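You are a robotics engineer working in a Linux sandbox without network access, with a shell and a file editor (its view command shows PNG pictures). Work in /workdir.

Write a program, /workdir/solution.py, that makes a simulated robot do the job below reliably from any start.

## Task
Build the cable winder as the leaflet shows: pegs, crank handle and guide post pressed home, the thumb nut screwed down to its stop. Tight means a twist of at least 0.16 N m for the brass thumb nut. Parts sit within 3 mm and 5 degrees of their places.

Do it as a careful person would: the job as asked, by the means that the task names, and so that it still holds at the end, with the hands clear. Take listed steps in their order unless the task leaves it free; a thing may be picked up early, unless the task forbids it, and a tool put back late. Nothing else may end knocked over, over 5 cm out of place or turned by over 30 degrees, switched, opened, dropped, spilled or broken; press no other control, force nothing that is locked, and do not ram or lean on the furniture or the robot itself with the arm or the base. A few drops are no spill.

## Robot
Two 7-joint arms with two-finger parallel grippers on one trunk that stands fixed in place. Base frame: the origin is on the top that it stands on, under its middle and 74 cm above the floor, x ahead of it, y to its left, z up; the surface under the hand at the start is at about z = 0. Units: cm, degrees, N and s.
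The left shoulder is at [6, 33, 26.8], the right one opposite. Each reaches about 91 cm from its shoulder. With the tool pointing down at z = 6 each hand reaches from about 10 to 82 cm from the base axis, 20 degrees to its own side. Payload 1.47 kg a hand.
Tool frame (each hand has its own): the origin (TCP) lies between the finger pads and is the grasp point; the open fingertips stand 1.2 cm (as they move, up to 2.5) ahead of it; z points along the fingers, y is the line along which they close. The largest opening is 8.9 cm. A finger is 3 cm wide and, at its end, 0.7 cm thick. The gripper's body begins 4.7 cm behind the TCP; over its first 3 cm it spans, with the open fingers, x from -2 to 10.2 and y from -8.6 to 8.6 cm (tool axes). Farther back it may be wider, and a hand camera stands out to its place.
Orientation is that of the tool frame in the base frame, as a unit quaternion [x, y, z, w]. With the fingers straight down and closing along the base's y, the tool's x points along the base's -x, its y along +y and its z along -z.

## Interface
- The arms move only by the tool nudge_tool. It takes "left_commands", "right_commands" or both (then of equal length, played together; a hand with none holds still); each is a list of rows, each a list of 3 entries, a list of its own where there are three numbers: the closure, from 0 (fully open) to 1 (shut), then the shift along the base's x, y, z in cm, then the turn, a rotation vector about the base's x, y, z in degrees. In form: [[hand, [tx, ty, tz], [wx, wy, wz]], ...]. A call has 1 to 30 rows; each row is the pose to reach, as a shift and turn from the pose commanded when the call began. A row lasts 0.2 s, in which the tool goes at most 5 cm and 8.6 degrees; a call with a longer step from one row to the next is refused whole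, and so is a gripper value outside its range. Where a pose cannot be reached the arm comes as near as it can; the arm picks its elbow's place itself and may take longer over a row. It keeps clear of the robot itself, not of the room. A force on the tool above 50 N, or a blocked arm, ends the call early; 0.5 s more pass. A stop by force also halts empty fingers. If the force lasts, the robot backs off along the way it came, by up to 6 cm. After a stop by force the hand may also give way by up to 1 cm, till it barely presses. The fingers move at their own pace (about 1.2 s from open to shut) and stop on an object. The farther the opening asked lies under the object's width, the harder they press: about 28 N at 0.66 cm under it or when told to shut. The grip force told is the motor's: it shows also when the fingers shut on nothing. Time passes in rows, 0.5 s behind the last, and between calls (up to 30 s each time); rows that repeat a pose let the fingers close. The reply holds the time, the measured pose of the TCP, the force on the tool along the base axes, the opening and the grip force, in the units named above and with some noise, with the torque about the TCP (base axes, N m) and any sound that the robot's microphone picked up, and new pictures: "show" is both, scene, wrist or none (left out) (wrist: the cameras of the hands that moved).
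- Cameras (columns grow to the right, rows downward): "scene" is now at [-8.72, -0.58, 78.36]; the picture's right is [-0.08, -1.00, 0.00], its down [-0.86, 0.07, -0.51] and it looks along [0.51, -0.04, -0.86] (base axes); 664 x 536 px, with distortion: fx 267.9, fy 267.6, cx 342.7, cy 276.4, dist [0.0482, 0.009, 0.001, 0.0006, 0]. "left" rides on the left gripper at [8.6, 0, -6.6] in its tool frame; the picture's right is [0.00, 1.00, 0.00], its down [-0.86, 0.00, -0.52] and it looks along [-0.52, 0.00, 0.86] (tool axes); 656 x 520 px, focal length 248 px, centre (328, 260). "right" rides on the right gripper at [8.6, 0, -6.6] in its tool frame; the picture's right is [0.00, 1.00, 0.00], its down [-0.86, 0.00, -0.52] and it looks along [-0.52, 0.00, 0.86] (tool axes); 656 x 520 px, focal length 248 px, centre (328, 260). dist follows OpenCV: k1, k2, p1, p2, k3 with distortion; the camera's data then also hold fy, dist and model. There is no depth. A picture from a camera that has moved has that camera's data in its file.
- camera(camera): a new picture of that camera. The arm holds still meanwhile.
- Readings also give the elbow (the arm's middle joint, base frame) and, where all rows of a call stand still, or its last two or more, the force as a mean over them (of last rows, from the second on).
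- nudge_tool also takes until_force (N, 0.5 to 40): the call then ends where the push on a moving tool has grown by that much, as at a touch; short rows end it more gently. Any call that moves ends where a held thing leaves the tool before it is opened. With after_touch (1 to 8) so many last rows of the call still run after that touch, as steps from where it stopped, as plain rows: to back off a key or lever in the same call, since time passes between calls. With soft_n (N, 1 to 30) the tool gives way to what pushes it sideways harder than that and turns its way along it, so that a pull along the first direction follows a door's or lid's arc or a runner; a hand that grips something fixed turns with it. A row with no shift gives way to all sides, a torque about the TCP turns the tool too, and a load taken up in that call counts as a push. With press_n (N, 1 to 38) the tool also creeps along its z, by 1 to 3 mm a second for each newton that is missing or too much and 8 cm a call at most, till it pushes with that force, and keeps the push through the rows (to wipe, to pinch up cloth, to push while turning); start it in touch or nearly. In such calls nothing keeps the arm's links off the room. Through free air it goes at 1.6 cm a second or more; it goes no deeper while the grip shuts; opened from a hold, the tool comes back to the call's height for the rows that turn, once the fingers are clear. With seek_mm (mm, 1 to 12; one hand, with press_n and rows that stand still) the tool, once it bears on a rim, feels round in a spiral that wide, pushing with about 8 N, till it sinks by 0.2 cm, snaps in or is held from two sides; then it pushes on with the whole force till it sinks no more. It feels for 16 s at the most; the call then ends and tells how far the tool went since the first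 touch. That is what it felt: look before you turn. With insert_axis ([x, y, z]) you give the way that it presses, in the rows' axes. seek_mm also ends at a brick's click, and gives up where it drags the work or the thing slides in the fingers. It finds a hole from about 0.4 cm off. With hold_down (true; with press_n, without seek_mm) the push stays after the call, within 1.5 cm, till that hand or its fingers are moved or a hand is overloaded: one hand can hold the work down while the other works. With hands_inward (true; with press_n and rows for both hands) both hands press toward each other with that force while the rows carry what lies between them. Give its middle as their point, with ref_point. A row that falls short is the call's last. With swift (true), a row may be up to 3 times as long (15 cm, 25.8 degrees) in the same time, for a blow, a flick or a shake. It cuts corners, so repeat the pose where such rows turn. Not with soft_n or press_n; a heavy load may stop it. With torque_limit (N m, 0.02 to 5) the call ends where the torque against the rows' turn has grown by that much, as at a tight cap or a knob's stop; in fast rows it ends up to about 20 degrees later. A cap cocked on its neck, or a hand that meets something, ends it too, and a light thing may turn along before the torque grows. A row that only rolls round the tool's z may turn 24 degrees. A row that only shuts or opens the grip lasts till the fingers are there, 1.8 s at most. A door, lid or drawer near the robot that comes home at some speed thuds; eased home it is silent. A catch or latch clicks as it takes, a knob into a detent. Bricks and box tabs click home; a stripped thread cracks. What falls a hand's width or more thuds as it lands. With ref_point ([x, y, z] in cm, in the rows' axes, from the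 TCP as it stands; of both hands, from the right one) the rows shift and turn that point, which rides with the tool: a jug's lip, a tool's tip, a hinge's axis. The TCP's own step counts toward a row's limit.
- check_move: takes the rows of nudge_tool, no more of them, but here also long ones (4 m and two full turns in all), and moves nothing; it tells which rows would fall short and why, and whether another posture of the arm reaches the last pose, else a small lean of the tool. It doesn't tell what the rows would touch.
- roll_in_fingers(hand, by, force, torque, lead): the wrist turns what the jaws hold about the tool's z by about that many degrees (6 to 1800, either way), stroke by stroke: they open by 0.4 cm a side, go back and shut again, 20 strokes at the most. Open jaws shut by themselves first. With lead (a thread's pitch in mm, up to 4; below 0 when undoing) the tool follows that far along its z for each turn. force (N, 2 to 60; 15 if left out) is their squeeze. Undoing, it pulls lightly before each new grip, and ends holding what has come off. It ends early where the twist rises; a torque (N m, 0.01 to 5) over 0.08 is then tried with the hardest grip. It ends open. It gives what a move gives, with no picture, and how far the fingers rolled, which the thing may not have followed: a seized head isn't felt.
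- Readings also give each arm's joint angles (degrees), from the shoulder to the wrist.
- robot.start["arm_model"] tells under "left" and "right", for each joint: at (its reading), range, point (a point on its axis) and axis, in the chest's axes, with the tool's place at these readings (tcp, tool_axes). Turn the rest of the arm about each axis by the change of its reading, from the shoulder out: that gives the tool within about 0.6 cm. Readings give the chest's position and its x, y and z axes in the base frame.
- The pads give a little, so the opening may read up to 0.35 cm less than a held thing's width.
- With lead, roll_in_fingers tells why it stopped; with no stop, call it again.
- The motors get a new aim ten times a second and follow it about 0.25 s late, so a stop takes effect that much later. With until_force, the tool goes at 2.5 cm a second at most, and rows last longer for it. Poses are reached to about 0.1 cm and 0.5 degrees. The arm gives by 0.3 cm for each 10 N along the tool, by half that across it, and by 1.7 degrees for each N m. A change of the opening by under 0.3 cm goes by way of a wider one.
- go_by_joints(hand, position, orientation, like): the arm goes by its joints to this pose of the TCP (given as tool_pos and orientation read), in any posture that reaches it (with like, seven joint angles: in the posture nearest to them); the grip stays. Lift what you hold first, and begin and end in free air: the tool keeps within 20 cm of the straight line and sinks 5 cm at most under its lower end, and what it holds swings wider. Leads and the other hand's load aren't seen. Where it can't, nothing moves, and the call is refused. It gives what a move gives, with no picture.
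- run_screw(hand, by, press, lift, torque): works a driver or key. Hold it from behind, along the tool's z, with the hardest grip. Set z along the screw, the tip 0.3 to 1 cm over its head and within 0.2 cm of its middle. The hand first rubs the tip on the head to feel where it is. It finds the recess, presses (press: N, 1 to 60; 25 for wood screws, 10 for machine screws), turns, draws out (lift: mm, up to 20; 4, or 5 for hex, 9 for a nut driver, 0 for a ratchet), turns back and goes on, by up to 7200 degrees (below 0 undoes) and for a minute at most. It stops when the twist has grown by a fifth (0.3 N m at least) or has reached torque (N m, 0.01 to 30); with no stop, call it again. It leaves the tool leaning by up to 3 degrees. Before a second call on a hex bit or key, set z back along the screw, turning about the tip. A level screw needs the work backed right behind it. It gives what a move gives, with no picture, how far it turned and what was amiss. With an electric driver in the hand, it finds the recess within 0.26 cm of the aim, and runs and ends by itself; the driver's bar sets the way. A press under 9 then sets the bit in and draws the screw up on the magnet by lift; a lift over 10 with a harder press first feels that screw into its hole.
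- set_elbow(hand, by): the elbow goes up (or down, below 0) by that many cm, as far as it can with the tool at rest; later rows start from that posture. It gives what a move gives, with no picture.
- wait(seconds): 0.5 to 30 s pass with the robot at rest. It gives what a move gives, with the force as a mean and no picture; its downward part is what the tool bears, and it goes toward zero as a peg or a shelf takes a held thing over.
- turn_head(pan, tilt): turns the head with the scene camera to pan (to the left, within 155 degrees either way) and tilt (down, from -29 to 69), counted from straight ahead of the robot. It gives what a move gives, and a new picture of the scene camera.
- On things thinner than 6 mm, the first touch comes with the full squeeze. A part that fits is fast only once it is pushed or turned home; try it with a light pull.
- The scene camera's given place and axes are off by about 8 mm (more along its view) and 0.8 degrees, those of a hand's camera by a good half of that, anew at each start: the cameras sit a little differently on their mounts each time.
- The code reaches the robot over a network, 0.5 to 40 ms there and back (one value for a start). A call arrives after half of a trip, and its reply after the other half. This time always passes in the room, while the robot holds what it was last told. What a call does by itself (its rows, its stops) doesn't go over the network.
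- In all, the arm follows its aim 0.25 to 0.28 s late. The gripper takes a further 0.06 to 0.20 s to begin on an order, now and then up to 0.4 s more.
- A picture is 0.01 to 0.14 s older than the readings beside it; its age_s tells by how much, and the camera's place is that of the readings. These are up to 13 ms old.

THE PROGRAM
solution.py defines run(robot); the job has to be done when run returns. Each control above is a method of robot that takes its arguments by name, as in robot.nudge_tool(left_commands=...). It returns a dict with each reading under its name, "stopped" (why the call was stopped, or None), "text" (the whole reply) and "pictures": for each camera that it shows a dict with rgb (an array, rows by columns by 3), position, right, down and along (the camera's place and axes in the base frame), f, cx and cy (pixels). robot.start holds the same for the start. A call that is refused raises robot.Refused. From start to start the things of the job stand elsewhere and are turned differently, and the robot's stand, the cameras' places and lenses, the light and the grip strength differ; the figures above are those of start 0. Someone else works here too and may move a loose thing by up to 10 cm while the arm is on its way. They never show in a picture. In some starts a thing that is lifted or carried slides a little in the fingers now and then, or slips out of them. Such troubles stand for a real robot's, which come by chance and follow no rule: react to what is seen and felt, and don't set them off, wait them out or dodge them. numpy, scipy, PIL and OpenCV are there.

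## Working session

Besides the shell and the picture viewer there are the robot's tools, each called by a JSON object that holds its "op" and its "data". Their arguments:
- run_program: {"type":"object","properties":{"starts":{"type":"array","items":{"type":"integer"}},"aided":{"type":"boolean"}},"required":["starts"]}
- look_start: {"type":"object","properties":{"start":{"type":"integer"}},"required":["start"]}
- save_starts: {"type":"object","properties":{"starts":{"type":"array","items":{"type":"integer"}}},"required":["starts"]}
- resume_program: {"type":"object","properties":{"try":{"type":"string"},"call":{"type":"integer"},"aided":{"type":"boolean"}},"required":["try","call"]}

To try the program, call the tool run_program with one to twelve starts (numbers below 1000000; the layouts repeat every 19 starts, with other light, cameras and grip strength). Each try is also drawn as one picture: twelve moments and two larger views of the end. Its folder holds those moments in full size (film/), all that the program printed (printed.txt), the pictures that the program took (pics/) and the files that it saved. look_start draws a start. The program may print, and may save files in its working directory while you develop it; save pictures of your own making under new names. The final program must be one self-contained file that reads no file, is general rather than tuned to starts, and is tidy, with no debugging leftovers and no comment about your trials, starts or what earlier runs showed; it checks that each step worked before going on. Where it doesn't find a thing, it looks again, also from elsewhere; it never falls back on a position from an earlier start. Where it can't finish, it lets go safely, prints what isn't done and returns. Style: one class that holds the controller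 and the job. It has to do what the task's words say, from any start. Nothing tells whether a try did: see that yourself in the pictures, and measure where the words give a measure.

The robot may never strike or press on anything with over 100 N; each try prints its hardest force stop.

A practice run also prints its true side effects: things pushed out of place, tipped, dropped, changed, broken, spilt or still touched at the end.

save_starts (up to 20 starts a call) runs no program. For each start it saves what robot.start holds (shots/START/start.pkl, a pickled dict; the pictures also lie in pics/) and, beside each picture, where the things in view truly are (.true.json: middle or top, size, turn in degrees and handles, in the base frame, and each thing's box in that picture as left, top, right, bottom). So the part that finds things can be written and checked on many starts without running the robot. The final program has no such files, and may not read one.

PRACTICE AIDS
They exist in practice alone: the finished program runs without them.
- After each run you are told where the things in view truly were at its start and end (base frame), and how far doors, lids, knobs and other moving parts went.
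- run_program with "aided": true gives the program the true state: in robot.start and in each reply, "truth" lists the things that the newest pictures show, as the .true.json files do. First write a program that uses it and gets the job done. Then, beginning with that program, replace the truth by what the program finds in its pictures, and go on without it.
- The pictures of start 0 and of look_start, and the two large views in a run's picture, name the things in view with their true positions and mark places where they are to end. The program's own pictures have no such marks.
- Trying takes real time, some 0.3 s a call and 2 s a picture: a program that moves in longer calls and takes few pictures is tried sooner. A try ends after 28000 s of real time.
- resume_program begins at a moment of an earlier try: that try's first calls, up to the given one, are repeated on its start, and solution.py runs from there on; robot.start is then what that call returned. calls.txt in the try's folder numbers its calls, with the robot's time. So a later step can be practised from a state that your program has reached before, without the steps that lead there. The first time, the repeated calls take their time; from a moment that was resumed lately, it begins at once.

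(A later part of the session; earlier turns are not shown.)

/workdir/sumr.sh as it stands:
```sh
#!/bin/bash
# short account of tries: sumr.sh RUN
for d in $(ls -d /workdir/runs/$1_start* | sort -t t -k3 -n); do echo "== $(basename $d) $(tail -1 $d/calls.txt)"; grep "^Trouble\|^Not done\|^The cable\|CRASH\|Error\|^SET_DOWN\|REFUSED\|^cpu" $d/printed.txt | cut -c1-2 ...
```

{"op": "run_program", "data": {"starts": [5,17,0,1,4,6,7,8,9,10,11,12], "aided": true}}

```text
start 5: the program ran to its end; ended at 1059 s after 524 calls; force stops 0; side effects: none; picture: runs/019_start5/film.png
truly, at the start (base frame, cm): winder foot middle [20.9, -36.2, 5.8], turned 180.0 degrees; orange bearing ring middle [36.5, -41.6, 0.6], turned -46.0 degrees; blue disc middle [14.5, -17.8, 1.6], turned -147.0 degrees; yellow disc middle [33.0, -13.9, 1.3], turned -179.0 degrees; winding peg middle [35.0, -21.7, 2.7], turned 160.0 degrees; winding peg middle [39.1, -36.2, 2.7], turned -45.0 degrees; winding peg middle [9.7, -59.8, 2.7], turned -35.0 degrees; winding peg middle [35.7, -29.9, 2.7], turned 9.0 degrees; brass thumb nut middle [45.7, -45.7, 0.7], turned 129.0 degrees; red crank handle middle [48.2, -33.3, 2.7], turned 176.0 degrees; black guide post middle [18.4, -44.8, 3.6], turned -148.0 degrees; black fuse cap middle [41.5, -1.5, 1.3], turned 90.0 degrees; ceramic fuse middle [42.8, 5.5, 2.0], turned 90.0 degrees; purple cell middle [43.9, 11.5, 3.5], turned -90.0 degrees; green blanking plug middle [39.8, 12.0, 2.4], turned 90.0 degrees; purple cell middle [47.7, 11.5, 3.5], turned 90.0 degrees
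truly, at the end (base frame, cm): winder foot middle [21.0, -36.2, 5.8], turned 180.0 degrees; blue disc middle [23.4, -36.2, 4.6], turned 180.0 degrees; yellow disc middle [23.4, -36.2, 8.9], turned -180.0 degrees; winding peg middle [23.4, -33.2, 5.8], turned -45.0 degrees; winding peg middle [23.4, -39.2, 5.9], turned 25.0 degrees; winding peg middle [26.4, -36.2, 5.9], turned -3.0 degrees; brass thumb nut middle [23.4, -36.2, 10.9], turned 90.0 degrees; red crank handle middle [21.0, -33.8, 10.4], turned -139.0 degrees; black guide post middle [32.5, -14.3, 0.9], turned -170.0 degrees; peg block middle [31.5, -54.5, 0.9], turned -90.0 degrees; small parts block middle [33.0, 64.5, 1.0], turned -90.0 degrees; cable winder leaflet middle [61.3, -39.3, 13.3], turned -93.0 degrees; battery case middle [29.5, 88.0, 1.1], turned -90.0 degrees; plug block middle [42.8, 26.0, 1.8], turned -90.0 degrees; orange case lid middle [42.0, 88.0, 0.9], turned -90.0 degrees; silver battery charger middle [39.8, 21.0, 3.4], turned 90.0 degrees
47 nudge r 9 [32.84, -14.92, 8.97] F [-0.1, -1.1, 0.0] w 1.77 20.4 e52 until_force=6  
   518 t1048 nudge r 1 [32.67, -14.92, 7.88] F [-0.3, -0.6, 0.0] w 1.77 20.6 e53 until_force=6  
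   519 t1050 nudge r 13 [32.87, -14.87, 7.11] F [0.2, -0.2, 0.5] w 1.77 20.3 e53 until_force=2 stopped in row 11 (right hand): the force on the tool changed by as mu 
   520 t1052 nudge r 3 [32.87, -14.88, 7.1] F [-0.2, 0.0, 0.4] w 3.55 0.0 e53  
   521 t1054 nudge r 7 [32.88, -15.0, 17.53] F [-1.3, 1.2, 0.1] w 3.55 0.1 e52  
FINISH 
RECOVER 
   522 t1055 nudge r 3 [32.88, -15.0, 17.52] F [-0.8, -0.1, -0.3] w 3.55 0.0 e52  
   523 t1056 nudge r 1 [32.89, -15.0, 17.52] F [-0.2, -0.1, 0.0] w 3.55 0.1 e52  
   524 t1059 nudge r 15 [29.81, -55.89, 30.05] F [-0.4, 0.0, 0.1] w 3.55 0.1 e46  
Not done: post
cpu 87

start 17: the program ran to its end; ended at 1041 s after 2659 calls; force stops 0; side effects: cw guide is still touched; picture: runs/019_start17/film.png
truly, at the start (base frame, cm): winder foot middle [30.2, -0.7, 5.8], turned -162.0 degrees; orange bearing ring middle [31.5, 14.5, 0.6], turned 67.0 degrees; blue disc middle [12.5, 17.1, 1.6], turned 75.0 degrees; yellow disc middle [35.9, 23.9, 1.3], turned -85.0 degrees; winding peg middle [39.9, -12.0, 2.7], turned 16.0 degrees; winding peg middle [26.6, -30.0, 2.7], turned 139.0 degrees; winding peg middle [49.8, -23.8, 2.7], turned 106.0 degrees; winding peg middle [33.1, -9.9, 0.7], turned 1.0 degrees; brass thumb nut middle [44.4, -3.9, 0.7], turned -95.0 degrees; red crank handle middle [16.5, -18.1, 2.7], turned -90.0 degrees; black guide post middle [15.4, -21.8, 3.6], turned -178.0 degrees; light switch rocker middle [73.5, -42.0, 45.3], turned to 7.0 degrees (shut -7.0, open 7.0); cable winder leaflet middle [61.3, 6.1, 13.3], turned -95.0 degrees; peg block middle [31.5, -19.5, 0.9], turned -90.0 degrees; black fuse cap middle [41.5, 33.5, 1.3], turned 90.0 degrees; ceramic fuse middle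 [42.8, 40.5, 2.0], turned 90.0 degrees
truly, at the end (base frame, cm): winder foot middle [30.2, -0.7, 5.8], turned -162.0 degrees; blue disc middle [32.5, 0.0, 4.6], turned 114.0 degrees; yellow disc middle [32.5, 0.0, 8.9], turned -157.0 degrees; winding peg middle [29.8, -1.2, 5.8], turned 22.0 degrees; winding peg middle [35.3, 1.2, 5.9], turned 175.0 degrees; winding peg middle [33.8, -2.8, 5.9], turned 143.0 degrees; brass thumb nut middle [32.5, 0.0, 10.9], turned -96.0 degrees; red crank handle middle [29.4, 1.3, 10.4], turned -27.0 degrees; black guide post middle [15.5, -21.8, 16.9], turned -178.0 degrees; peg block middle [31.5, -19.5, 0.9], turned -90.0 degrees
truly, parts that move: light switch rocker turns from -7 (shut) to 7 (open) degrees: 7 at the start, 7 to 7 on the way, 7 at the end
t: row 1 (row 1: the arm would meet the other arm; short by 0.9 cm and 0.0 degrees; a
   2655 check left_ left hand would fall short: row 1 (row 1: the arm would meet the other arm; short by 0.9 cm and 0.0 degrees; a
   2656 check left_ left hand would fall short: row 1 (row 1: the arm would meet the other arm; short by 0.9 cm and 0.0 degrees; a
   2657 check left_ left hand would fall short: row 1 (row 1: the arm would meet the other arm; short by 0.9 cm and 0.0 degrees; a
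   2658 check left_ left hand would fall short: row 1 (row 1: the arm would meet the other arm; short by 0.9 cm and 0.0 degrees; a
Trouble: there is no free spot for the post.
   2659 t1041 nudge l 20 [15.41, -21.72, 20.22] F [-0.4, -1.1, 0.1] w 1.77 22.0 e53  
Trouble: the left hand fell short.
Not done: post
cpu 124

start 0: the program ran to its end; ended at 869 s after 407 calls; force stops 0; side effects: none; picture: runs/019_start0/film.png
truly, at the start (base frame, cm): winder foot middle [32.9, -4.5, 5.8], turned -105.0 degrees; orange bearing ring middle [21.5, 5.0, 0.6], turned -130.0 degrees; blue disc middle [18.6, 13.9, 1.6], turned 94.0 degrees; yellow disc middle [33.5, 13.2, 1.3], turned -67.0 degrees; winding peg middle [15.9, -20.3, 2.7], turned 177.0 degrees; winding peg middle [39.0, -16.5, 2.7], turned 4.0 degrees; winding peg middle [21.9, -21.5, 2.7], turned -85.0 degrees; winding peg middle [19.5, -30.3, 2.7], turned 29.0 degrees; brass thumb nut middle [28.7, 25.9, 0.7], turned 137.0 degrees; red crank handle middle [39.2, -31.5, 2.7], turned 130.0 degrees; black guide post middle [14.7, -5.5, 3.6], turned 97.0 degrees; peg block middle [31.5, -24.5, 0.9], turned -90.0 degrees; cable winder leaflet middle [61.3, -5.7, 13.3], turned -89.0 degrees; black fuse cap middle [41.5, 28.5, 1.3], turned 90.0 degrees; ceramic fuse middle [42.8, 35.5, 2.0], turned 90.0 degrees; light switch rocker middle [73.5, -47.0, 45.3], turned to 7.0 degrees (shut -7.0, open 7.0)
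truly, at the end (base frame, cm): winder foot middle [32.9, -4.4, 5.8], turned -105.0 degrees; blue disc middle [33.6, -2.1, 4.6], turned 73.0 degrees; yellow disc middle [33.6, -2.1, 8.9], turned -107.0 degrees; winding peg middle [36.4, -3.0, 5.9], turned -167.0 degrees; winding peg middle [34.5, 0.8, 5.9], turned 38.0 degrees; winding peg middle [32.7, -5.0, 5.9], turned -72.0 degrees; winding peg middle [30.7, -1.2, 5.9], turned 120.0 degrees; brass thumb nut middle [33.5, -2.1, 10.9], turned 112.0 degrees; red crank handle middle [30.6, -3.7, 10.4], turned 177.0 degrees; black guide post middle [31.4, -10.2, 4.2], turned 69.0 degrees; silver battery charger middle [39.8, 51.0, 3.4], turned 90.0 degrees; plug block middle [42.8, 56.0, 1.8], turned -90.0 degrees; green blanking plug middle [39.8, 42.0, 2.4], turned 90.0 degrees; purple cell middle [43.9, 41.5, 3.5], turned -90.0 degrees; purple cell middle [47.7, 41.5, 3.5], turned 90.0 degrees; ceramic fuse middle [42.8, 35.5, 2.0], turned 90.0 degrees
truly, parts that move: light switch rocker turns from -7 (shut) to 7 (open) degrees: 7 at the start, 7 to 7 on the way, 7 at the end
13  snap
   401 t858 nudge r 3 [31.41, -10.21, 7.37] F [-0.1, -0.1, 0.7] w 2.77 0.1 e57  
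   402 t860 nudge r 7 [31.38, -10.35, 17.03] F [0.0, -0.5, 0.2] w 2.77 0.0 e56  
   403 t861 nudge r 1 [31.39, -10.35, 17.04] F [0.0, 0.5, 0.4] w 2.77 0.1 e56 show=wrist  
  * is_seated ('post', True, array([ 0.01, -0.  , -0.11, -0.  ])) ['0.97/79']
The post is mounted.
  * complete [33.57 -2.06] -105.1 spool -107.4 ['0.97/79']
FINISH 
RECOVER 
   404 t863 nudge r 3 [31.39, -10.35, 17.03] F [0.4, -0.6, -0.5] w 2.77 0.0 e56  
   405 t863 nudge r 1 [31.4, -10.2, 17.43] F [-0.3, 0.4, -0.4] w 2.77 0.1 e56  
   406 t868 nudge r 20 [29.88, -56.06, 30.04] F [-0.4, -1.1, -0.2] w 2.77 0.0 e53  
   407 t869 nudge r 1 [30.09, -55.99, 29.93] F [0.1, -0.2, -0.4] w 2.77 0.1 e54  
The cable winder is built.
cpu 79

start 1: the program ran to its end; ended at 791 s after 388 calls; force stops 0; side effects: none; picture: runs/019_start1/film.png
truly, at the start (base frame, cm): winder foot middle [22.6, -1.8, 5.8], turned -97.0 degrees; orange bearing ring middle [34.1, 7.3, 0.6], turned 159.0 degrees; blue disc middle [18.8, 15.5, 1.6], turned 9.0 degrees; yellow disc middle [42.1, 17.7, 1.3], turned -140.0 degrees; winding peg middle [14.3, -22.8, 2.7], turned 157.0 degrees; winding peg middle [43.1, -17.7, 2.7], turned -173.0 degrees; winding peg middle [28.8, -13.1, 2.7], turned 119.0 degrees; winding peg middle [24.2, -33.8, 2.7], turned -85.0 degrees; brass thumb nut middle [47.4, -11.5, 0.7], turned -162.0 degrees; red crank handle middle [45.2, -30.3, 2.7], turned -128.0 degrees; black guide post middle [42.1, -11.6, 3.6], turned -120.0 degrees; peg block middle [31.5, -24.5, 0.9], turned -90.0 degrees; cable winder leaflet middle [62.4, -4.0, 13.3], turned -90.0 degrees; light switch rocker middle [73.5, -47.0, 45.3], turned to 7.0 degrees (shut -7.0, open 7.0); black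 fuse cap middle [41.5, 28.5, 1.3], turned 90.0 degrees; ceramic fuse middle [42.8, 35.5, 2.0], turned 90.0 degrees
truly, at the end (base frame, cm): winder foot middle [22.6, -1.8, 5.8], turned -97.0 degrees; blue disc middle [22.9, 0.6, 4.6], turned -6.0 degrees; yellow disc middle [22.9, 0.6, 8.9], turned -97.0 degrees; winding peg middle [23.2, 3.6, 5.9], turned 168.0 degrees; winding peg middle [25.9, 0.3, 5.9], turned -137.0 degrees; winding peg middle [22.6, -2.4, 5.9], turned 111.0 degrees; winding peg middle [19.9, 0.9, 5.9], turned 48.0 degrees; brass thumb nut middle [22.9, 0.6, 10.9], turned -116.0 degrees; red crank handle middle [20.3, -1.5, 10.4], turned -74.0 degrees; black guide post middle [21.8, -7.7, 4.2], turned -97.0 degrees; silver battery charger middle [39.8, 51.0, 3.4], turned 90.0 degrees; plug block middle [42.8, 56.0, 1.8], turned -90.0 degrees; green blanking plug middle [39.8, 42.0, 2.4], turned 90.0 degrees; purple cell middle [43.9, 41.5, 3.5], turned -90.0 degrees; purple cell middle [47.7, 41.5, 3.5], turned 90.0 degrees; ceramic fuse middle [42.8, 35.5, 2.0], turned 90.0 degrees
truly, parts that move: light switch rocker turns from -7 (shut) to 7 (open) degrees: 7 at the start, 7 to 7 on the way, 7 at the end
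 press_n=13  snap
   382 t780 nudge r 3 [21.77, -7.84, 7.47] F [-0.1, 0.6, -0.6] w 2.83 0.0 e56  
   383 t782 nudge r 7 [21.7, -7.96, 17.01] F [-0.5, 0.2, -0.7] w 2.83 0.1 e54  
   384 t782 nudge r 1 [21.69, -7.95, 16.97] F [0.5, -0.5, -0.1] w 2.83 0.0 e54 show=wrist  
  * is_seated ('post', True, array([ 0.  ,  0.  , -0.03, -0.  ])) ['0.99/89']
The post is mounted.
  * complete [22.84  0.64] -97.4 spool -96.6 ['0.99/89']
FINISH 
RECOVER 
   385 t784 nudge r 3 [21.69, -7.96, 16.97] F [0.1, 0.0, 1.1] w 2.83 0.0 e54  
   386 t785 nudge r 1 [21.77, -7.88, 17.52] F [-0.5, -0.5, -0.3] w 2.83 0.0 e54  
   387 t790 nudge r 20 [32.41, -51.08, 28.73] F [0.2, 0.2, -0.8] w 2.83 0.0 e55  
   388 t791 nudge r 3 [30.03, -56.11, 30.0] F [1.0, 0.1, 0.0] w 2.83 0.1 e55  
The cable winder is built.
cpu 67

start 4: the program ran to its end; ended at 683 s after 320 calls; force stops 0; side effects: none; picture: runs/019_start4/film.png
truly, at the start (base frame, cm): winder foot middle [25.1, 1.1, 5.8], turned -100.0 degrees; orange bearing ring middle [46.2, 2.9, 0.6], turned -130.0 degrees; blue disc middle [26.1, 23.3, 1.6], turned 0.0 degrees; yellow disc middle [43.4, 13.3, 1.3], turned 123.0 degrees; winding peg middle [36.8, -3.4, 2.7], turned 94.0 degrees; winding peg middle [23.2, -36.9, 2.7], turned -179.0 degrees; winding peg middle [43.4, -4.6, 2.7], turned 159.0 degrees; winding peg middle [13.1, -8.9, 2.7], turned -87.0 degrees; brass thumb nut middle [17.8, -12.9, 0.7], turned 176.0 degrees; red crank handle middle [13.2, -15.4, 2.7], turned -4.0 degrees; black guide post middle [45.8, -24.6, 3.6], turned -134.0 degrees; peg block middle [31.5, -19.5, 0.9], turned -90.0 degrees; black fuse cap middle [41.5, 33.5, 1.3], turned 90.0 degrees; cable winder leaflet middle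 [62.3, 0.7, 13.3], turned -92.0 degrees; ceramic fuse middle [42.8, 40.5, 2.0], turned 90.0 degrees; purple cell middle [43.9, 46.5, 3.5], turned -90.0 degrees
truly, at the end (base frame, cm): winder foot middle [25.1, 1.1, 5.8], turned -100.0 degrees; blue disc middle [25.6, 3.5, 4.6], turned -9.0 degrees; yellow disc middle [25.6, 3.5, 8.9], turned -99.0 degrees; winding peg middle [25.1, 0.5, 5.9], turned 84.0 degrees; winding peg middle [22.6, 3.9, 5.9], turned -66.0 degrees; winding peg middle [28.6, 3.0, 5.9], turned 152.0 degrees; winding peg middle [26.0, 6.5, 5.9], turned -94.0 degrees; brass thumb nut middle [25.5, 3.5, 10.9], turned -155.0 degrees; red crank handle middle [22.8, 1.5, 10.4], turned 12.0 degrees; black guide post middle [24.1, -4.8, 4.2], turned -84.0 degrees; silver battery charger middle [39.8, 56.0, 3.4], turned 90.0 degrees; green blanking plug middle [39.8, 47.0, 2.4], turned 90.0 degrees; purple cell middle [43.9, 46.5, 3.5], turned -90.0 degrees; plug block middle [42.8, 61.0, 1.8], turned -90.0 degrees; purple cell middle [47.7, 46.5, 3.5], turned 90.0 degrees; black fuse cap middle [41.5, 33.5, 1.3], turned 90.0 degrees
6 press_n=13  snap
   314 t672 nudge r 3 [24.1, -4.81, 7.47] F [0.7, -0.6, -0.5] w 2.84 0.0 e56  
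   315 t674 nudge r 7 [24.0, -4.98, 16.95] F [0.3, -0.1, -0.3] w 2.84 0.0 e55  
   316 t675 nudge r 1 [24.0, -4.98, 16.92] F [-0.3, -0.4, 0.0] w 2.84 0.1 e55 show=wrist  
  * is_seated ('post', True, array([ 0.  , -0.  , -0.06, -0.  ])) ['0.98/90']
The post is mounted.
  * complete [25.52  3.52] -99.9 spool -98.9 ['0.98/90']
FINISH 
RECOVER 
   317 t676 nudge r 3 [24.0, -4.98, 16.91] F [0.4, 0.6, 0.4] w 2.84 0.0 e55  
   318 t677 nudge r 1 [24.0, -4.92, 17.56] F [0.0, -0.7, -0.9] w 2.84 0.2 e55  
   319 t682 nudge r 20 [32.36, -51.06, 28.73] F [-0.8, -0.2, 0.6] w 2.84 0.2 e48  
   320 t683 nudge r 3 [30.02, -55.92, 29.95] F [-0.2, -0.3, 0.7] w 2.84 0.1 e48  
The cable winder is built.
cpu 55

start 6: the program ran to its end; ended at 787 s after 362 calls; force stops 0; side effects: none; picture: runs/019_start6/film.png
truly, at the start (base frame, cm): winder foot middle [25.6, 2.2, 5.8], turned 130.0 degrees; orange bearing ring middle [43.3, -1.4, 0.6], turned -176.0 degrees; blue disc middle [27.5, 24.3, 1.6], turned 161.0 degrees; yellow disc middle [41.8, 23.7, 1.3], turned -98.0 degrees; winding peg middle [39.3, -8.5, 2.7], turned -41.0 degrees; winding peg middle [43.8, -9.6, 2.7], turned 138.0 degrees; winding peg middle [37.3, -0.5, 2.7], turned 111.0 degrees; winding peg middle [41.6, -26.8, 2.7], turned 161.0 degrees; brass thumb nut middle [41.0, 10.7, 0.7], turned 171.0 degrees; red crank handle middle [47.8, -15.0, 2.7], turned -100.0 degrees; black guide post middle [22.9, -10.8, 3.6], turned 76.0 degrees; cable winder leaflet middle [62.6, -1.0, 13.3], turned -92.0 degrees; peg block middle [31.5, -19.5, 0.9], turned -90.0 degrees; black fuse cap middle [41.5, 33.5, 1.3], turned 90.0 degrees; ceramic fuse middle [42.8, 40.5, 2.0], turned 90.0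 degrees; purple cell middle [43.9, 46.5, 3.5], turned -90.0 degrees
truly, at the end (base frame, cm): winder foot middle [25.6, 2.2, 5.8], turned 130.0 degrees; blue disc middle [27.1, 0.3, 4.6], turned 130.0 degrees; yellow disc middle [27.1, 0.3, 8.9], turned 130.0 degrees; winding peg middle [29.0, -2.0, 5.9], turned -45.0 degrees; winding peg middle [29.4, 2.2, 5.9], turned 166.0 degrees; winding peg middle [24.8, -1.6, 5.9], turned 94.0 degrees; winding peg middle [25.2, 2.6, 5.9], turned -150.0 degrees; brass thumb nut middle [27.1, 0.3, 10.9], turned 156.0 degrees; red crank handle middle [27.4, 3.8, 10.4], turned -60.0 degrees; black guide post middle [21.8, 6.8, 4.2], turned 85.0 degrees; silver battery charger middle [39.8, 56.0, 3.4], turned 90.0 degrees; green blanking plug middle [39.8, 47.0, 2.4], turned 90.0 degrees; purple cell middle [43.9, 46.5, 3.5], turned -90.0 degrees; plug block middle [42.8, 61.0, 1.8], turned -90.0 degrees; purple cell middle [47.7, 46.5, 3.5], turned 90.0 degrees; black fuse cap middle [41.5, 33.5, 1.3], turned 90.0 degrees
6 e54 press_n=13  snap
   356 t775 nudge r 3 [21.8, 6.8, 7.46] F [0.3, -0.1, -0.2] w 2.79 0.1 e54  
   357 t777 nudge r 7 [22.01, 6.74, 17.08] F [-0.1, -0.3, 0.0] w 2.79 0.1 e56  
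   358 t778 nudge r 1 [22.0, 6.75, 17.07] F [0.2, 0.3, -0.1] w 2.79 0.1 e56 show=wrist  
  * is_seated ('post', True, array([ 0.01, -0.01,  0.1 ,  0.  ])) ['0.95/91']
The post is mounted.
  * complete [27.17  0.27] 129.6 spool 130.2 ['0.95/91']
FINISH 
RECOVER 
   359 t779 nudge r 3 [21.99, 6.75, 17.06] F [-0.1, -0.2, -0.1] w 2.79 0.1 e56  
   360 t780 nudge r 1 [21.89, 6.73, 17.56] F [-0.2, 0.0, 0.3] w 2.79 0.1 e56  
   361 t785 nudge r 20 [36.0, -35.7, 25.64] F [-0.7, -0.2, -0.9] w 2.79 0.2 e47  
   362 t787 nudge r 11 [29.88, -55.96, 29.84] F [0.0, 0.0, 0.0] w 2.79 0.1 e47  
The cable winder is built.
cpu 71

start 7: the program ran to its end; ended at 686 s after 321 calls; force stops 0; side effects: none; picture: runs/019_start7/film.png
truly, at the start (base frame, cm): winder foot middle [29.8, 2.1, 5.8], turned -89.0 degrees; orange bearing ring middle [38.8, 1.1, 0.6], turned 131.0 degrees; blue disc middle [18.8, 19.1, 1.6], turned -73.0 degrees; yellow disc middle [34.6, 20.0, 1.3], turned -33.0 degrees; winding peg middle [38.7, -13.1, 2.7], turned 131.0 degrees; winding peg middle [2.3, -11.3, 2.7], turned 179.0 degrees; winding peg middle [34.6, -25.8, 2.7], turned -31.0 degrees; winding peg middle [38.0, -5.5, 2.7], turned -174.0 degrees; brass thumb nut middle [43.7, -7.6, 0.7], turned -72.0 degrees; red crank handle middle [13.5, -2.1, 2.7], turned 173.0 degrees; black guide post middle [9.1, -9.9, 3.6], turned 161.0 degrees; peg block middle [26.5, -19.5, 0.9], turned -90.0 degrees; cable winder leaflet middle [57.7, -9.6, 13.3], turned -89.0 degrees; black fuse cap middle [36.5, 33.5, 1.3], turned 90.0 degrees; ceramic fuse middle [37.8, 40.5, 2.0], turned 90.0 degrees
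truly, at the end (base frame, cm): winder foot middle [29.8, 2.2, 5.8], turned -89.0 degrees; blue disc middle [29.8, 4.6, 4.6], turned -87.0 degrees; yellow disc middle [29.8, 4.6, 8.9], turned -87.0 degrees; winding peg middle [26.8, 4.4, 5.9], turned 116.0 degrees; winding peg middle [32.8, 4.7, 5.9], turned -132.0 degrees; winding peg middle [30.0, 1.6, 5.9], turned -174.0 degrees; brass thumb nut middle [29.8, 4.6, 10.9], turned -69.0 degrees; red crank handle middle [27.5, 2.1, 10.4], turned -174.0 degrees; black guide post middle [29.9, -3.9, 4.2], turned 163.0 degrees; silver battery charger middle [34.8, 56.0, 3.4], turned 90.0 degrees; green blanking plug middle [34.8, 47.0, 2.4], turned 90.0 degrees; purple cell middle [38.9, 46.5, 3.5], turned -90.0 degrees; plug block middle [37.8, 61.0, 1.8], turned -90.0 degrees; purple cell middle [42.7, 46.5, 3.5], turned 90.0 degrees; charging bar leaflet middle [57.8, 59.0, 13.3], turned -90.0 degrees; black fuse cap middle [36.5, 33.5, 1.3], turned 90.0 degrees
ress_n=13  snap
   315 t675 nudge l 3 [29.93, -3.87, 7.41] F [0.2, -0.1, -0.2] w 2.77 0.0 e54  
   316 t677 nudge l 7 [29.85, -3.88, 17.04] F [-0.2, 0.1, -0.4] w 2.77 0.1 e56  
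   317 t678 nudge l 1 [29.83, -3.89, 17.03] F [0.1, 0.2, -0.3] w 2.77 0.1 e56 show=wrist  
  * is_seated ('post', True, array([ 0.  ,  0.  , -0.03,  0.  ])) ['0.92/91']
The post is mounted.
  * complete [29.78  4.69] -88.9 spool -87.1 ['0.92/91']
FINISH 
RECOVER 
   318 t680 nudge l 3 [29.83, -3.89, 17.03] F [0.3, -0.4, 0.0] w 2.77 0.1 e56  
   319 t680 nudge l 1 [29.83, -3.93, 17.44] F [-0.7, 0.4, -0.2] w 2.77 0.0 e56  
   320 t685 nudge l 20 [32.37, 51.42, 29.03] F [-0.7, 0.1, -0.8] w 2.77 0.0 e44  
   321 t686 nudge l 3 [30.03, 56.07, 29.91] F [-0.1, 0.1, -0.7] w 2.77 0.1 e44  
The cable winder is built.
cpu 53

start 8: the program ran to its end; ended at 708 s after 322 calls; force stops 0; side effects: none; picture: runs/019_start8/film.png
truly, at the start (base frame, cm): winder foot middle [24.4, 1.9, 5.8], turned -83.0 degrees; orange bearing ring middle [36.0, -11.0, 0.6], turned -154.0 degrees; blue disc middle [18.0, 20.5, 1.6], turned 42.0 degrees; yellow disc middle [35.0, 22.6, 1.3], turned 137.0 degrees; winding peg middle [38.9, 4.1, 2.7], turned 89.0 degrees; winding peg middle [41.3, -23.8, 2.7], turned 86.0 degrees; winding peg middle [9.3, 4.4, 2.7], turned 159.0 degrees; winding peg middle [43.1, -14.9, 2.7], turned -85.0 degrees; brass thumb nut middle [10.2, -10.6, 0.7], turned 87.0 degrees; red crank handle middle [14.5, -14.2, 2.7], turned -118.0 degrees; black guide post middle [20.8, -30.7, 3.6], turned 140.0 degrees; peg block middle [26.5, -19.5, 0.9], turned -90.0 degrees; cable winder leaflet middle [57.2, 0.7, 13.3], turned -91.0 degrees; black fuse cap middle [36.5, 33.5, 1.3], turned 90.0 degrees
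truly, at the end (base frame, cm): winder foot middle [24.4, 1.9, 5.8], turned -83.0 degrees; blue disc middle [24.1, 4.3, 4.6], turned 8.0 degrees; yellow disc middle [24.1, 4.3, 8.9], turned -82.0 degrees; winding peg middle [24.5, 1.3, 5.9], turned 66.0 degrees; winding peg middle [23.7, 7.3, 5.9], turned 138.0 degrees; winding peg middle [21.1, 3.9, 5.9], turned -67.0 degrees; winding peg middle [27.1, 4.7, 5.9], turned -52.0 degrees; brass thumb nut middle [24.1, 4.3, 10.9], turned 108.0 degrees; red crank handle middle [22.0, 1.6, 10.4], turned -99.0 degrees; black guide post middle [25.1, -4.1, 4.2], turned 101.0 degrees; silver battery charger middle [34.8, 56.0, 3.4], turned 90.0 degrees; green blanking plug middle [34.8, 47.0, 2.4], turned 90.0 degrees; purple cell middle [38.9, 46.5, 3.5], turned -90.0 degrees; plug block middle [37.8, 61.0, 1.8], turned -90.0 degrees; purple cell middle [42.7, 46.5, 3.5], turned 90.0 degrees; charging bar leaflet middle [57.8, 59.0, 13.3], turned -90.0 degrees
 muc 
   316 t696 nudge r 8 [25.4, -4.26, 7.81] F [-2.6, -1.2, 13.3] w 1.76 20.4 e56 press_n=13  snap
   317 t698 nudge r 3 [25.38, -4.26, 7.81] F [0.1, 0.1, 0.1] w 2.75 0.0 e56  
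   318 t700 nudge r 7 [25.3, -4.4, 17.13] F [-0.3, -0.1, -0.1] w 2.75 0.1 e55  
   319 t701 nudge r 1 [25.3, -4.4, 17.13] F [-0.8, 0.3, 0.2] w 2.75 0.1 e55 show=wrist  
  * is_seated ('post', True, array([ 0.01,  0.02, -0.04,  0.  ])) ['0.86/97']
The post is mounted.
  * complete [24.03  4.34] -83.1 spool -81.7 ['0.86/97']
FINISH 
RECOVER 
   320 t702 nudge r 3 [25.29, -4.4, 17.13] F [0.1, -0.4, 0.7] w 2.75 0.1 e55  
   321 t703 nudge r 1 [25.39, -4.43, 17.46] F [-0.4, 0.6, -0.1] w 2.75 0.0 e55  
   322 t708 nudge r 19 [29.73, -55.89, 30.0] F [-0.2, -0.8, -0.6] w 2.75 0.0 e55  
The cable winder is built.
cpu 62

start 9: the program ran to its end; ended at 763 s after 358 calls; force stops 0; side effects: none; picture: runs/019_start9/film.png
truly, at the start (base frame, cm): winder foot middle [12.9, 2.7, 5.8], turned -98.0 degrees; orange bearing ring middle [35.5, -12.2, 0.6], turned 76.0 degrees; blue disc middle [41.9, 5.1, 1.6], turned 29.0 degrees; yellow disc middle [29.4, 18.2, 1.3], turned 173.0 degrees; winding peg middle [29.5, -12.7, 2.7], turned 21.0 degrees; winding peg middle [48.6, -13.5, 2.7], turned -56.0 degrees; winding peg middle [49.0, -19.2, 2.7], turned -99.0 degrees; winding peg middle [11.1, -16.7, 2.7], turned 168.0 degrees; brass thumb nut middle [46.4, -31.5, 0.7], turned -82.0 degrees; red crank handle middle [17.2, -13.8, 2.7], turned -133.0 degrees; black guide post middle [23.1, -12.2, 3.6], turned -40.0 degrees; cable winder leaflet middle [61.9, -8.9, 13.3], turned -89.0 degrees; black fuse cap middle [41.5, 28.5, 1.3], turned 90.0 degrees; peg block middle [31.5, -24.5, 0.9], turned -90.0 degrees; ceramic fuse middle [42.8, 35.5, 2.0], turned 90.0 degrees; purple cell middle [43.9, 41.5, 3.5], turned -90.0 degrees
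truly, at the end (base frame, cm): winder foot middle [12.9, 2.8, 5.8], turned -98.0 degrees; blue disc middle [13.3, 5.2, 4.6], turned -9.0 degrees; yellow disc middle [13.3, 5.2, 8.9], turned -99.0 degrees; winding peg middle [16.3, 4.7, 5.9], turned 14.0 degrees; winding peg middle [12.8, 2.2, 5.9], turned 142.0 degrees; brass thumb nut middle [13.3, 5.1, 10.9], turned -7.0 degrees; red crank handle middle [10.5, 3.2, 10.4], turned -132.0 degrees; black guide post middle [12.1, -3.2, 4.2], turned -49.0 degrees; silver battery charger middle [39.8, 51.0, 3.4], turned 90.0 degrees; plug block middle [42.8, 56.0, 1.8], turned -90.0 degrees; green blanking plug middle [39.8, 42.0, 2.4], turned 90.0 degrees; purple cell middle [43.9, 41.5, 3.5], turned -90.0 degrees; purple cell middle [47.7, 41.5, 3.5], turned 90.0 degrees; ceramic fuse middle [42.8, 35.5, 2.0], turned 90.0 degrees; charging bar leaflet middle [62.9, 54.0, 13.3], turned -90.0 degrees; black fuse cap middle [41.5, 28.5, 1.3], turned 90.0 degrees
9 e56 press_n=13  snap
   352 t752 nudge l 3 [12.1, -3.25, 7.52] F [0.0, -0.8, 0.2] w 2.88 0.0 e56  
   353 t754 nudge l 7 [12.12, -3.18, 16.99] F [0.1, -0.4, -0.2] w 2.88 0.1 e54  
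   354 t755 nudge l 1 [12.13, -3.19, 16.96] F [-0.6, -0.2, 0.5] w 2.88 0.0 e55 show=wrist  
  * is_seated ('post', True, array([0.01, 0.01, 0.06, 0.  ])) ['0.80/90']
The post is mounted.
  * complete [13.26  5.22] -98.2 spool -99.7 ['0.80/90']
FINISH 
RECOVER 
   355 t756 nudge l 3 [12.13, -3.18, 16.96] F [-0.4, -0.1, -0.4] w 2.88 0.0 e55  
   356 t757 nudge l 1 [12.15, -3.17, 17.48] F [-0.4, -0.4, 0.1] w 2.88 0.0 e54  
   357 t762 nudge l 20 [34.79, 45.77, 27.73] F [-0.9, 0.0, 1.1] w 2.88 0.1 e43  
   358 t763 nudge l 5 [29.95, 55.96, 29.9] F [0.6, 0.2, 0.1] w 2.88 0.0 e43  
The cable winder is built.
cpu 56

start 10: the program ran to its end; ended at 776 s after 383 calls; force stops 0; side effects: none; picture: runs/019_start10/film.png
truly, at the start (base frame, cm): winder foot middle [16.9, -1.0, 5.8], turned -146.0 degrees; orange bearing ring middle [38.9, -5.2, 0.6], turned -59.0 degrees; blue disc middle [16.3, 22.3, 1.6], turned 82.0 degrees; yellow disc middle [30.1, 14.8, 1.3], turned 111.0 degrees; winding peg middle [44.4, -18.2, 2.7], turned 100.0 degrees; winding peg middle [11.3, -14.1, 2.7], turned -15.0 degrees; winding peg middle [28.5, -5.4, 2.7], turned -4.0 degrees; winding peg middle [15.7, -19.0, 2.7], turned 25.0 degrees; brass thumb nut middle [29.8, 4.9, 0.7], turned 49.0 degrees; red crank handle middle [11.3, -20.6, 2.7], turned -42.0 degrees; black guide post middle [38.0, -15.1, 3.6], turned -145.0 degrees; peg block middle [26.5, -19.5, 0.9], turned -90.0 degrees; cable winder leaflet middle [55.3, 6.2, 13.3], turned -93.0 degrees; light switch rocker middle [68.5, -42.0, 45.3], turned to 7.0 degrees (shut -7.0, open 7.0); black fuse cap middle [36.5, 33.5, 1.3], turned 90.0 degrees
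truly, at the end (base frame, cm): winder foot middle [16.9, -1.0, 5.8], turned -146.0 degrees; blue disc middle [18.9, 0.4, 4.6], turned 33.0 degrees; yellow disc middle [18.9, 0.4, 8.9], turned -147.0 degrees; winding peg middle [17.3, 2.9, 5.9], turned 118.0 degrees; winding peg middle [20.6, -2.2, 5.9], turned -8.0 degrees; winding peg middle [16.5, -1.3, 5.9], turned -35.0 degrees; winding peg middle [21.5, 2.0, 5.9], turned 33.0 degrees; brass thumb nut middle [18.9, 0.4, 10.9], turned 69.0 degrees; red crank handle middle [15.6, 1.1, 10.4], turned 176.0 degrees; black guide post middle [12.0, -4.4, 4.2], turned -170.0 degrees; silver battery charger middle [34.8, 56.0, 3.4], turned 90.0 degrees; green blanking plug middle [34.8, 47.0, 2.4], turned 90.0 degrees; purple cell middle [38.9, 46.5, 3.5], turned -90.0 degrees; plug block middle [37.8, 61.0, 1.8], turned -90.0 degrees; purple cell middle [42.7, 46.5, 3.5], turned 90.0 degrees; charging bar leaflet middle [57.8, 59.0, 13.3], turned -90.0 degrees
truly, parts that move: light switch rocker turns from -7 (shut) to 7 (open) degrees: 7 at the start, 7 to 7 on the way, 7 at the end
56 press_n=13  snap
   377 t764 nudge l 3 [11.95, -4.47, 7.43] F [-0.4, 0.1, 0.4] w 2.66 0.0 e56  
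   378 t766 nudge l 7 [11.97, -4.18, 16.99] F [-0.1, -0.5, -0.6] w 2.66 0.1 e56  
   379 t767 nudge l 1 [11.98, -4.2, 16.97] F [0.1, -0.4, 0.2] w 2.66 0.0 e56 show=wrist  
  * is_seated ('post', True, array([ 0.  , -0.01,  0.08, -0.  ])) ['0.98/90']
The post is mounted.
  * complete [19.01  0.39] -145.7 spool -147.5 ['0.98/90']
FINISH 
RECOVER 
   380 t769 nudge l 3 [11.98, -4.2, 16.97] F [0.4, 0.2, 0.0] w 2.66 0.1 e56  
   381 t770 nudge l 1 [11.97, -4.34, 17.54] F [-0.3, 0.6, 0.5] w 2.66 0.2 e56  
   382 t774 nudge l 20 [35.8, 43.37, 26.58] F [0.8, -0.2, -0.2] w 2.66 0.1 e54  
   383 t776 nudge l 5 [30.08, 55.71, 30.06] F [0.0, 0.7, -0.2] w 2.66 0.0 e53  
The cable winder is built.
cpu 62

start 11: the program ran to its end; ended at 892 s after 445 calls; force stops 0; side effects: none; picture: runs/019_start11/film.png
truly, at the start (base frame, cm): winder foot middle [18.9, 0.1, 5.8], turned 12.0 degrees; orange bearing ring middle [34.2, 8.6, 0.6], turned -123.0 degrees; blue disc middle [24.3, 14.1, 1.6], turned -9.0 degrees; yellow disc middle [38.1, 19.1, 1.3], turned -100.0 degrees; winding peg middle [40.7, 10.4, 2.7], turned -95.0 degrees; winding peg middle [31.7, -29.0, 2.7], turned 108.0 degrees; winding peg middle [18.0, -9.4, 2.7], turned 44.0 degrees; winding peg middle [32.3, 0.3, 2.7], turned -145.0 degrees; brass thumb nut middle [43.1, 0.0, 0.7], turned -179.0 degrees; red crank handle middle [7.5, -15.5, 2.7], turned -74.0 degrees; black guide post middle [11.3, -20.2, 3.6], turned 110.0 degrees; peg block middle [26.5, -19.5, 0.9], turned -90.0 degrees; cable winder leaflet middle [57.0, 4.9, 13.3], turned -90.0 degrees; black fuse cap middle [36.5, 33.5, 1.3], turned 90.0 degrees; ceramic fuse middle [37.8, 40.5, 2.0], turned 90.0 degrees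; purple cell middle [38.9, 46.5, 3.5], turned -90.0 degrees
truly, at the end (base frame, cm): winder foot middle [18.9, 0.1, 5.8], turned 12.0 degrees; blue disc middle [16.5, -0.4, 4.6], turned 13.0 degrees; yellow disc middle [16.5, -0.4, 8.9], turned 13.0 degrees; winding peg middle [15.8, 2.6, 5.9], turned -82.0 degrees; winding peg middle [13.6, -1.1, 5.9], turned -174.0 degrees; winding peg middle [17.2, -3.3, 5.9], turned 47.0 degrees; winding peg middle [19.4, 0.3, 5.9], turned -135.0 degrees; brass thumb nut middle [16.5, -0.4, 10.9], turned -142.0 degrees; red crank handle middle [19.4, -2.2, 10.4], turned 175.0 degrees; black guide post middle [24.8, 1.5, 4.2], turned 105.0 degrees; silver battery charger middle [34.8, 56.0, 3.4], turned 90.0 degrees; green blanking plug middle [34.8, 47.0, 2.4], turned 90.0 degrees; purple cell middle [38.9, 46.5, 3.5], turned -90.0 degrees; plug block middle [37.8, 61.0, 1.8], turned -90.0 degrees; purple cell middle [42.7, 46.5, 3.5], turned 90.0 degrees; ceramic fuse middle [37.8, 40.5, 2.0], turned 90.0 degrees
 w 1.76 16.3 e54 press_n=13  snap
   439 t881 nudge r 3 [25.01, 1.82, 7.79] F [0.3, -0.9, 0.2] w 2.7 0.0 e54  
   440 t883 nudge r 7 [24.93, 1.51, 16.95] F [0.6, -0.6, 0.7] w 2.7 0.1 e55  
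   441 t884 nudge r 1 [24.93, 1.52, 16.91] F [-0.2, 0.3, 0.6] w 2.7 0.1 e56 show=wrist  
  * is_seated ('post', True, array([-0.01,  0.  , -0.14,  0.  ])) ['0.76/84']
The post is mounted.
  * complete [16.39 -0.49] 12.2 spool 13.4 ['0.76/84']
FINISH 
RECOVER 
   442 t886 nudge r 3 [24.93, 1.51, 16.91] F [0.0, 0.3, 0.1] w 2.7 0.1 e56  
   443 t886 nudge r 1 [25.04, 1.58, 17.5] F [0.0, 0.4, -0.5] w 2.7 0.0 e56  
   444 t891 nudge r 20 [31.45, -52.99, 29.21] F [-0.1, -0.2, 0.5] w 2.7 0.1 e54  
   445 t892 nudge r 2 [29.89, -55.89, 29.85] F [0.6, -0.4, 0.1] w 2.7 0.0 e54  
The cable winder is built.
cpu 83

start 12: the program ran to its end; ended at 753 s after 351 calls; force stops 0; side effects: none; picture: runs/019_start12/film.png
truly, at the start (base frame, cm): winder foot middle [28.3, -3.0, 5.8], turned -74.0 degrees; orange bearing ring middle [45.2, -20.9, 0.6], turned -149.0 degrees; blue disc middle [21.6, 16.4, 1.6], turned -61.0 degrees; yellow disc middle [46.0, 19.7, 1.3], turned 95.0 degrees; winding peg middle [32.5, 8.5, 2.7], turned 127.0 degrees; winding peg middle [17.7, -27.8, 2.7], turned -43.0 degrees; winding peg middle [43.7, 9.6, 2.7], turned -48.0 degrees; winding peg middle [40.2, -2.7, 2.7], turned -122.0 degrees; brass thumb nut middle [46.1, -8.2, 0.7], turned -100.0 degrees; red crank handle middle [26.7, -36.0, 2.7], turned -102.0 degrees; black guide post middle [40.7, -32.0, 3.6], turned -42.0 degrees; cable winder leaflet middle [61.0, -9.3, 13.3], turned -91.0 degrees; peg block middle [31.5, -24.5, 0.9], turned -90.0 degrees; black fuse cap middle [41.5, 28.5, 1.3], turned 90.0 degrees; ceramic fuse middle [42.8, 35.5, 2.0], turned 90.0 degrees; purple cell middle [43.9, 41.5, 3.5], turned -90.0 degrees
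truly, at the end (base frame, cm): winder foot middle [28.3, -3.0, 5.8], turned -74.0 degrees; blue disc middle [27.7, -0.6, 4.6], turned -71.0 degrees; yellow disc middle [27.7, -0.6, 8.9], turned -72.0 degrees; winding peg middle [24.9, -1.6, 5.9], turned -103.0 degrees; winding peg middle [28.7, -3.4, 5.9], turned -64.0 degrees; winding peg middle [30.6, 0.4, 5.9], turned -106.0 degrees; brass thumb nut middle [27.7, -0.6, 10.9], turned -110.0 degrees; red crank handle middle [26.2, -3.7, 10.4], turned -149.0 degrees; black guide post middle [29.9, -8.7, 4.2], turned 4.0 degrees; silver battery charger middle [39.8, 51.0, 3.4], turned 90.0 degrees; plug block middle [42.8, 56.0, 1.8], turned -90.0 degrees; green blanking plug middle [39.8, 42.0, 2.4], turned 90.0 degrees; purple cell middle [43.9, 41.5, 3.5], turned -90.0 degrees; purple cell middle [47.7, 41.5, 3.5], turned 90.0 degrees; ceramic fuse middle [42.8, 35.5, 2.0], turned 90.0 degrees; charging bar leaflet middle [62.8, 54.0, 13.3], turned -90.0 degrees
.2 e51 show=wrist  
   344 t739 nudge l 19 [40.04, 17.45, 23.12] F [0.0, -0.1, -0.1] w 0.5 0.1 e52  
   345 t740 nudge l 1 [40.03, 17.47, 23.1] F [0.2, -0.2, 0.0] w 0.5 0.0 e52 show=wrist  
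   347 t744 nudge l 19 [28.06, 25.42, 22.87] F [-0.2, 0.1, 0.2] w 0.5 0.1 e49  
   348 t745 nudge l 1 [28.07, 25.41, 22.88] F [0.0, -0.6, 0.3] w 0.5 0.1 e49 show=wrist  
  * is_seated ('post', True, array([-0.  ,  0.1 ,  0.11,  0.  ])) ['0.79/523']
  * take_stock missing []; block[ 31.48 -24.48  -0.  ] ['0.86/937']
FINISH 
RECOVER 
   349 t749 nudge l 3 [28.07, 25.41, 22.88] F [-0.6, -0.3, 0.2] w 0.5 0.0 e49  
   350 t750 nudge l 1 [28.07, 25.41, 22.88] F [0.3, 0.1, -0.4] w 0.5 0.1 e49  
   351 t753 nudge l 13 [29.74, 56.17, 30.05] F [-0.6, -0.4, -0.2] w 0.5 0.0 e38  
The cable winder is built.
cpu 55
```

```bash
cd /workdir; ./sumr.sh 019
```

```text
== 019_start0 407 868.6 s nudge_tool
      1 Trouble: the left hand was stopped in row 10 (left hand): the held thing left the tool; the commanded pose is now the measured one.
      1 Trouble: the blue isn't in the fingers.
      1 Trouble: the right hand was stopped in row 9 (right hand): the held thing left the tool; the commanded pose is now the measured one.
      1 Trouble: the peg isn't in the fingers.
      1 The cable winder is built.
      1 cpu 79
   seeks 1, aligns 20
== 019_start1 388 791.1 s nudge_tool
      1 Trouble: the left hand was stopped in row 10 (left hand): the held thing left the tool; the commanded pose is now the measured one.
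      1 Trouble: the yellow isn't in the fingers.
      1 The cable winder is built.
      1 cpu 67
   seeks 1, aligns 20
== 019_start4 320 682.8 s nudge_tool
      1 The cable winder is built.
      1 cpu 55
   seeks 1, aligns 20
== 019_start5 524 1059.3 s nudge_tool
      3 SET_DOWN 
      1 Trouble: the right hand was stopped in row 9 (right hand): the held thing left the tool; the commanded pose is now the measured one.
      1 Trouble: the post isn't in the fingers.
      1 Trouble: the left hand was stopped in row 10 (left hand): the held thing left the tool; the commanded pose is now the measured one.
      1 Trouble: the post isn't in the fingers.
      1 SET_DOWN 
      1 Not done: post
      1 cpu 87
   seeks 7, aligns 20
== 019_start6 362 787.4 s nudge_tool
      1 Trouble: the left hand was stopped in row 10 (left hand): the held thing left the tool; the commanded pose is now the measured one.
      1 Trouble: the peg isn't in the fingers.
      1 The cable winder is built.
      1 cpu 71
   seeks 1, aligns 20
== 019_start7 321 685.8 s nudge_tool
      1 The cable winder is built.
      1 cpu 53
   seeks 1, aligns 20
== 019_start8 322 707.6 s nudge_tool
      1 The cable winder is built.
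      1 cpu 62
   seeks 2, aligns 20
== 019_start9 358 763.1 s nudge_tool
      1 The cable winder is built.
      1 cpu 56
   seeks 4, aligns 20
== 019_start10 383 775.6 s nudge_tool
      1 Trouble: the handle isn't seen at its seat.
      1 The cable winder is built.
      1 cpu 62
   seeks 2, aligns 20
== 019_start11 445 891.7 s nudge_tool
      1 Trouble: the left hand was stopped in row 7 (left hand): the held thing left the tool; the commanded pose is now the measured one.
      1 Trouble: the blue isn't in the fingers.
      1 Trouble: the left hand was stopped in row 10 (left hand): the held thing left the tool; the commanded pose is now the measured one.
      1 Trouble: the peg isn't in the fingers.
      1 The cable winder is built.
      1 cpu 83
   seeks 1, aligns 20
== 019_start12 351 753.2 s nudge_tool
      1 Trouble: the post isn't seen at its seat.
      1 The cable winder is built.
      1 cpu 55
   seeks 1, aligns 20
== 019_start17 2659 1041.1 s nudge_tool
      1 Trouble: the peg isn't seen at its seat.
      1 SET_DOWN 
      1 Trouble: the peg doesn't go in.
      1 SET_DOWN 
      1 Trouble: there is no free spot for the post.
      7 Trouble: the left hand fell short.
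      1 SET_DOWN 
      1 Trouble: there is no free spot for the post.
      1 Trouble: the left hand fell short.
      1 Not done: post
      1 cpu 124
   seeks 2, aligns 25
```

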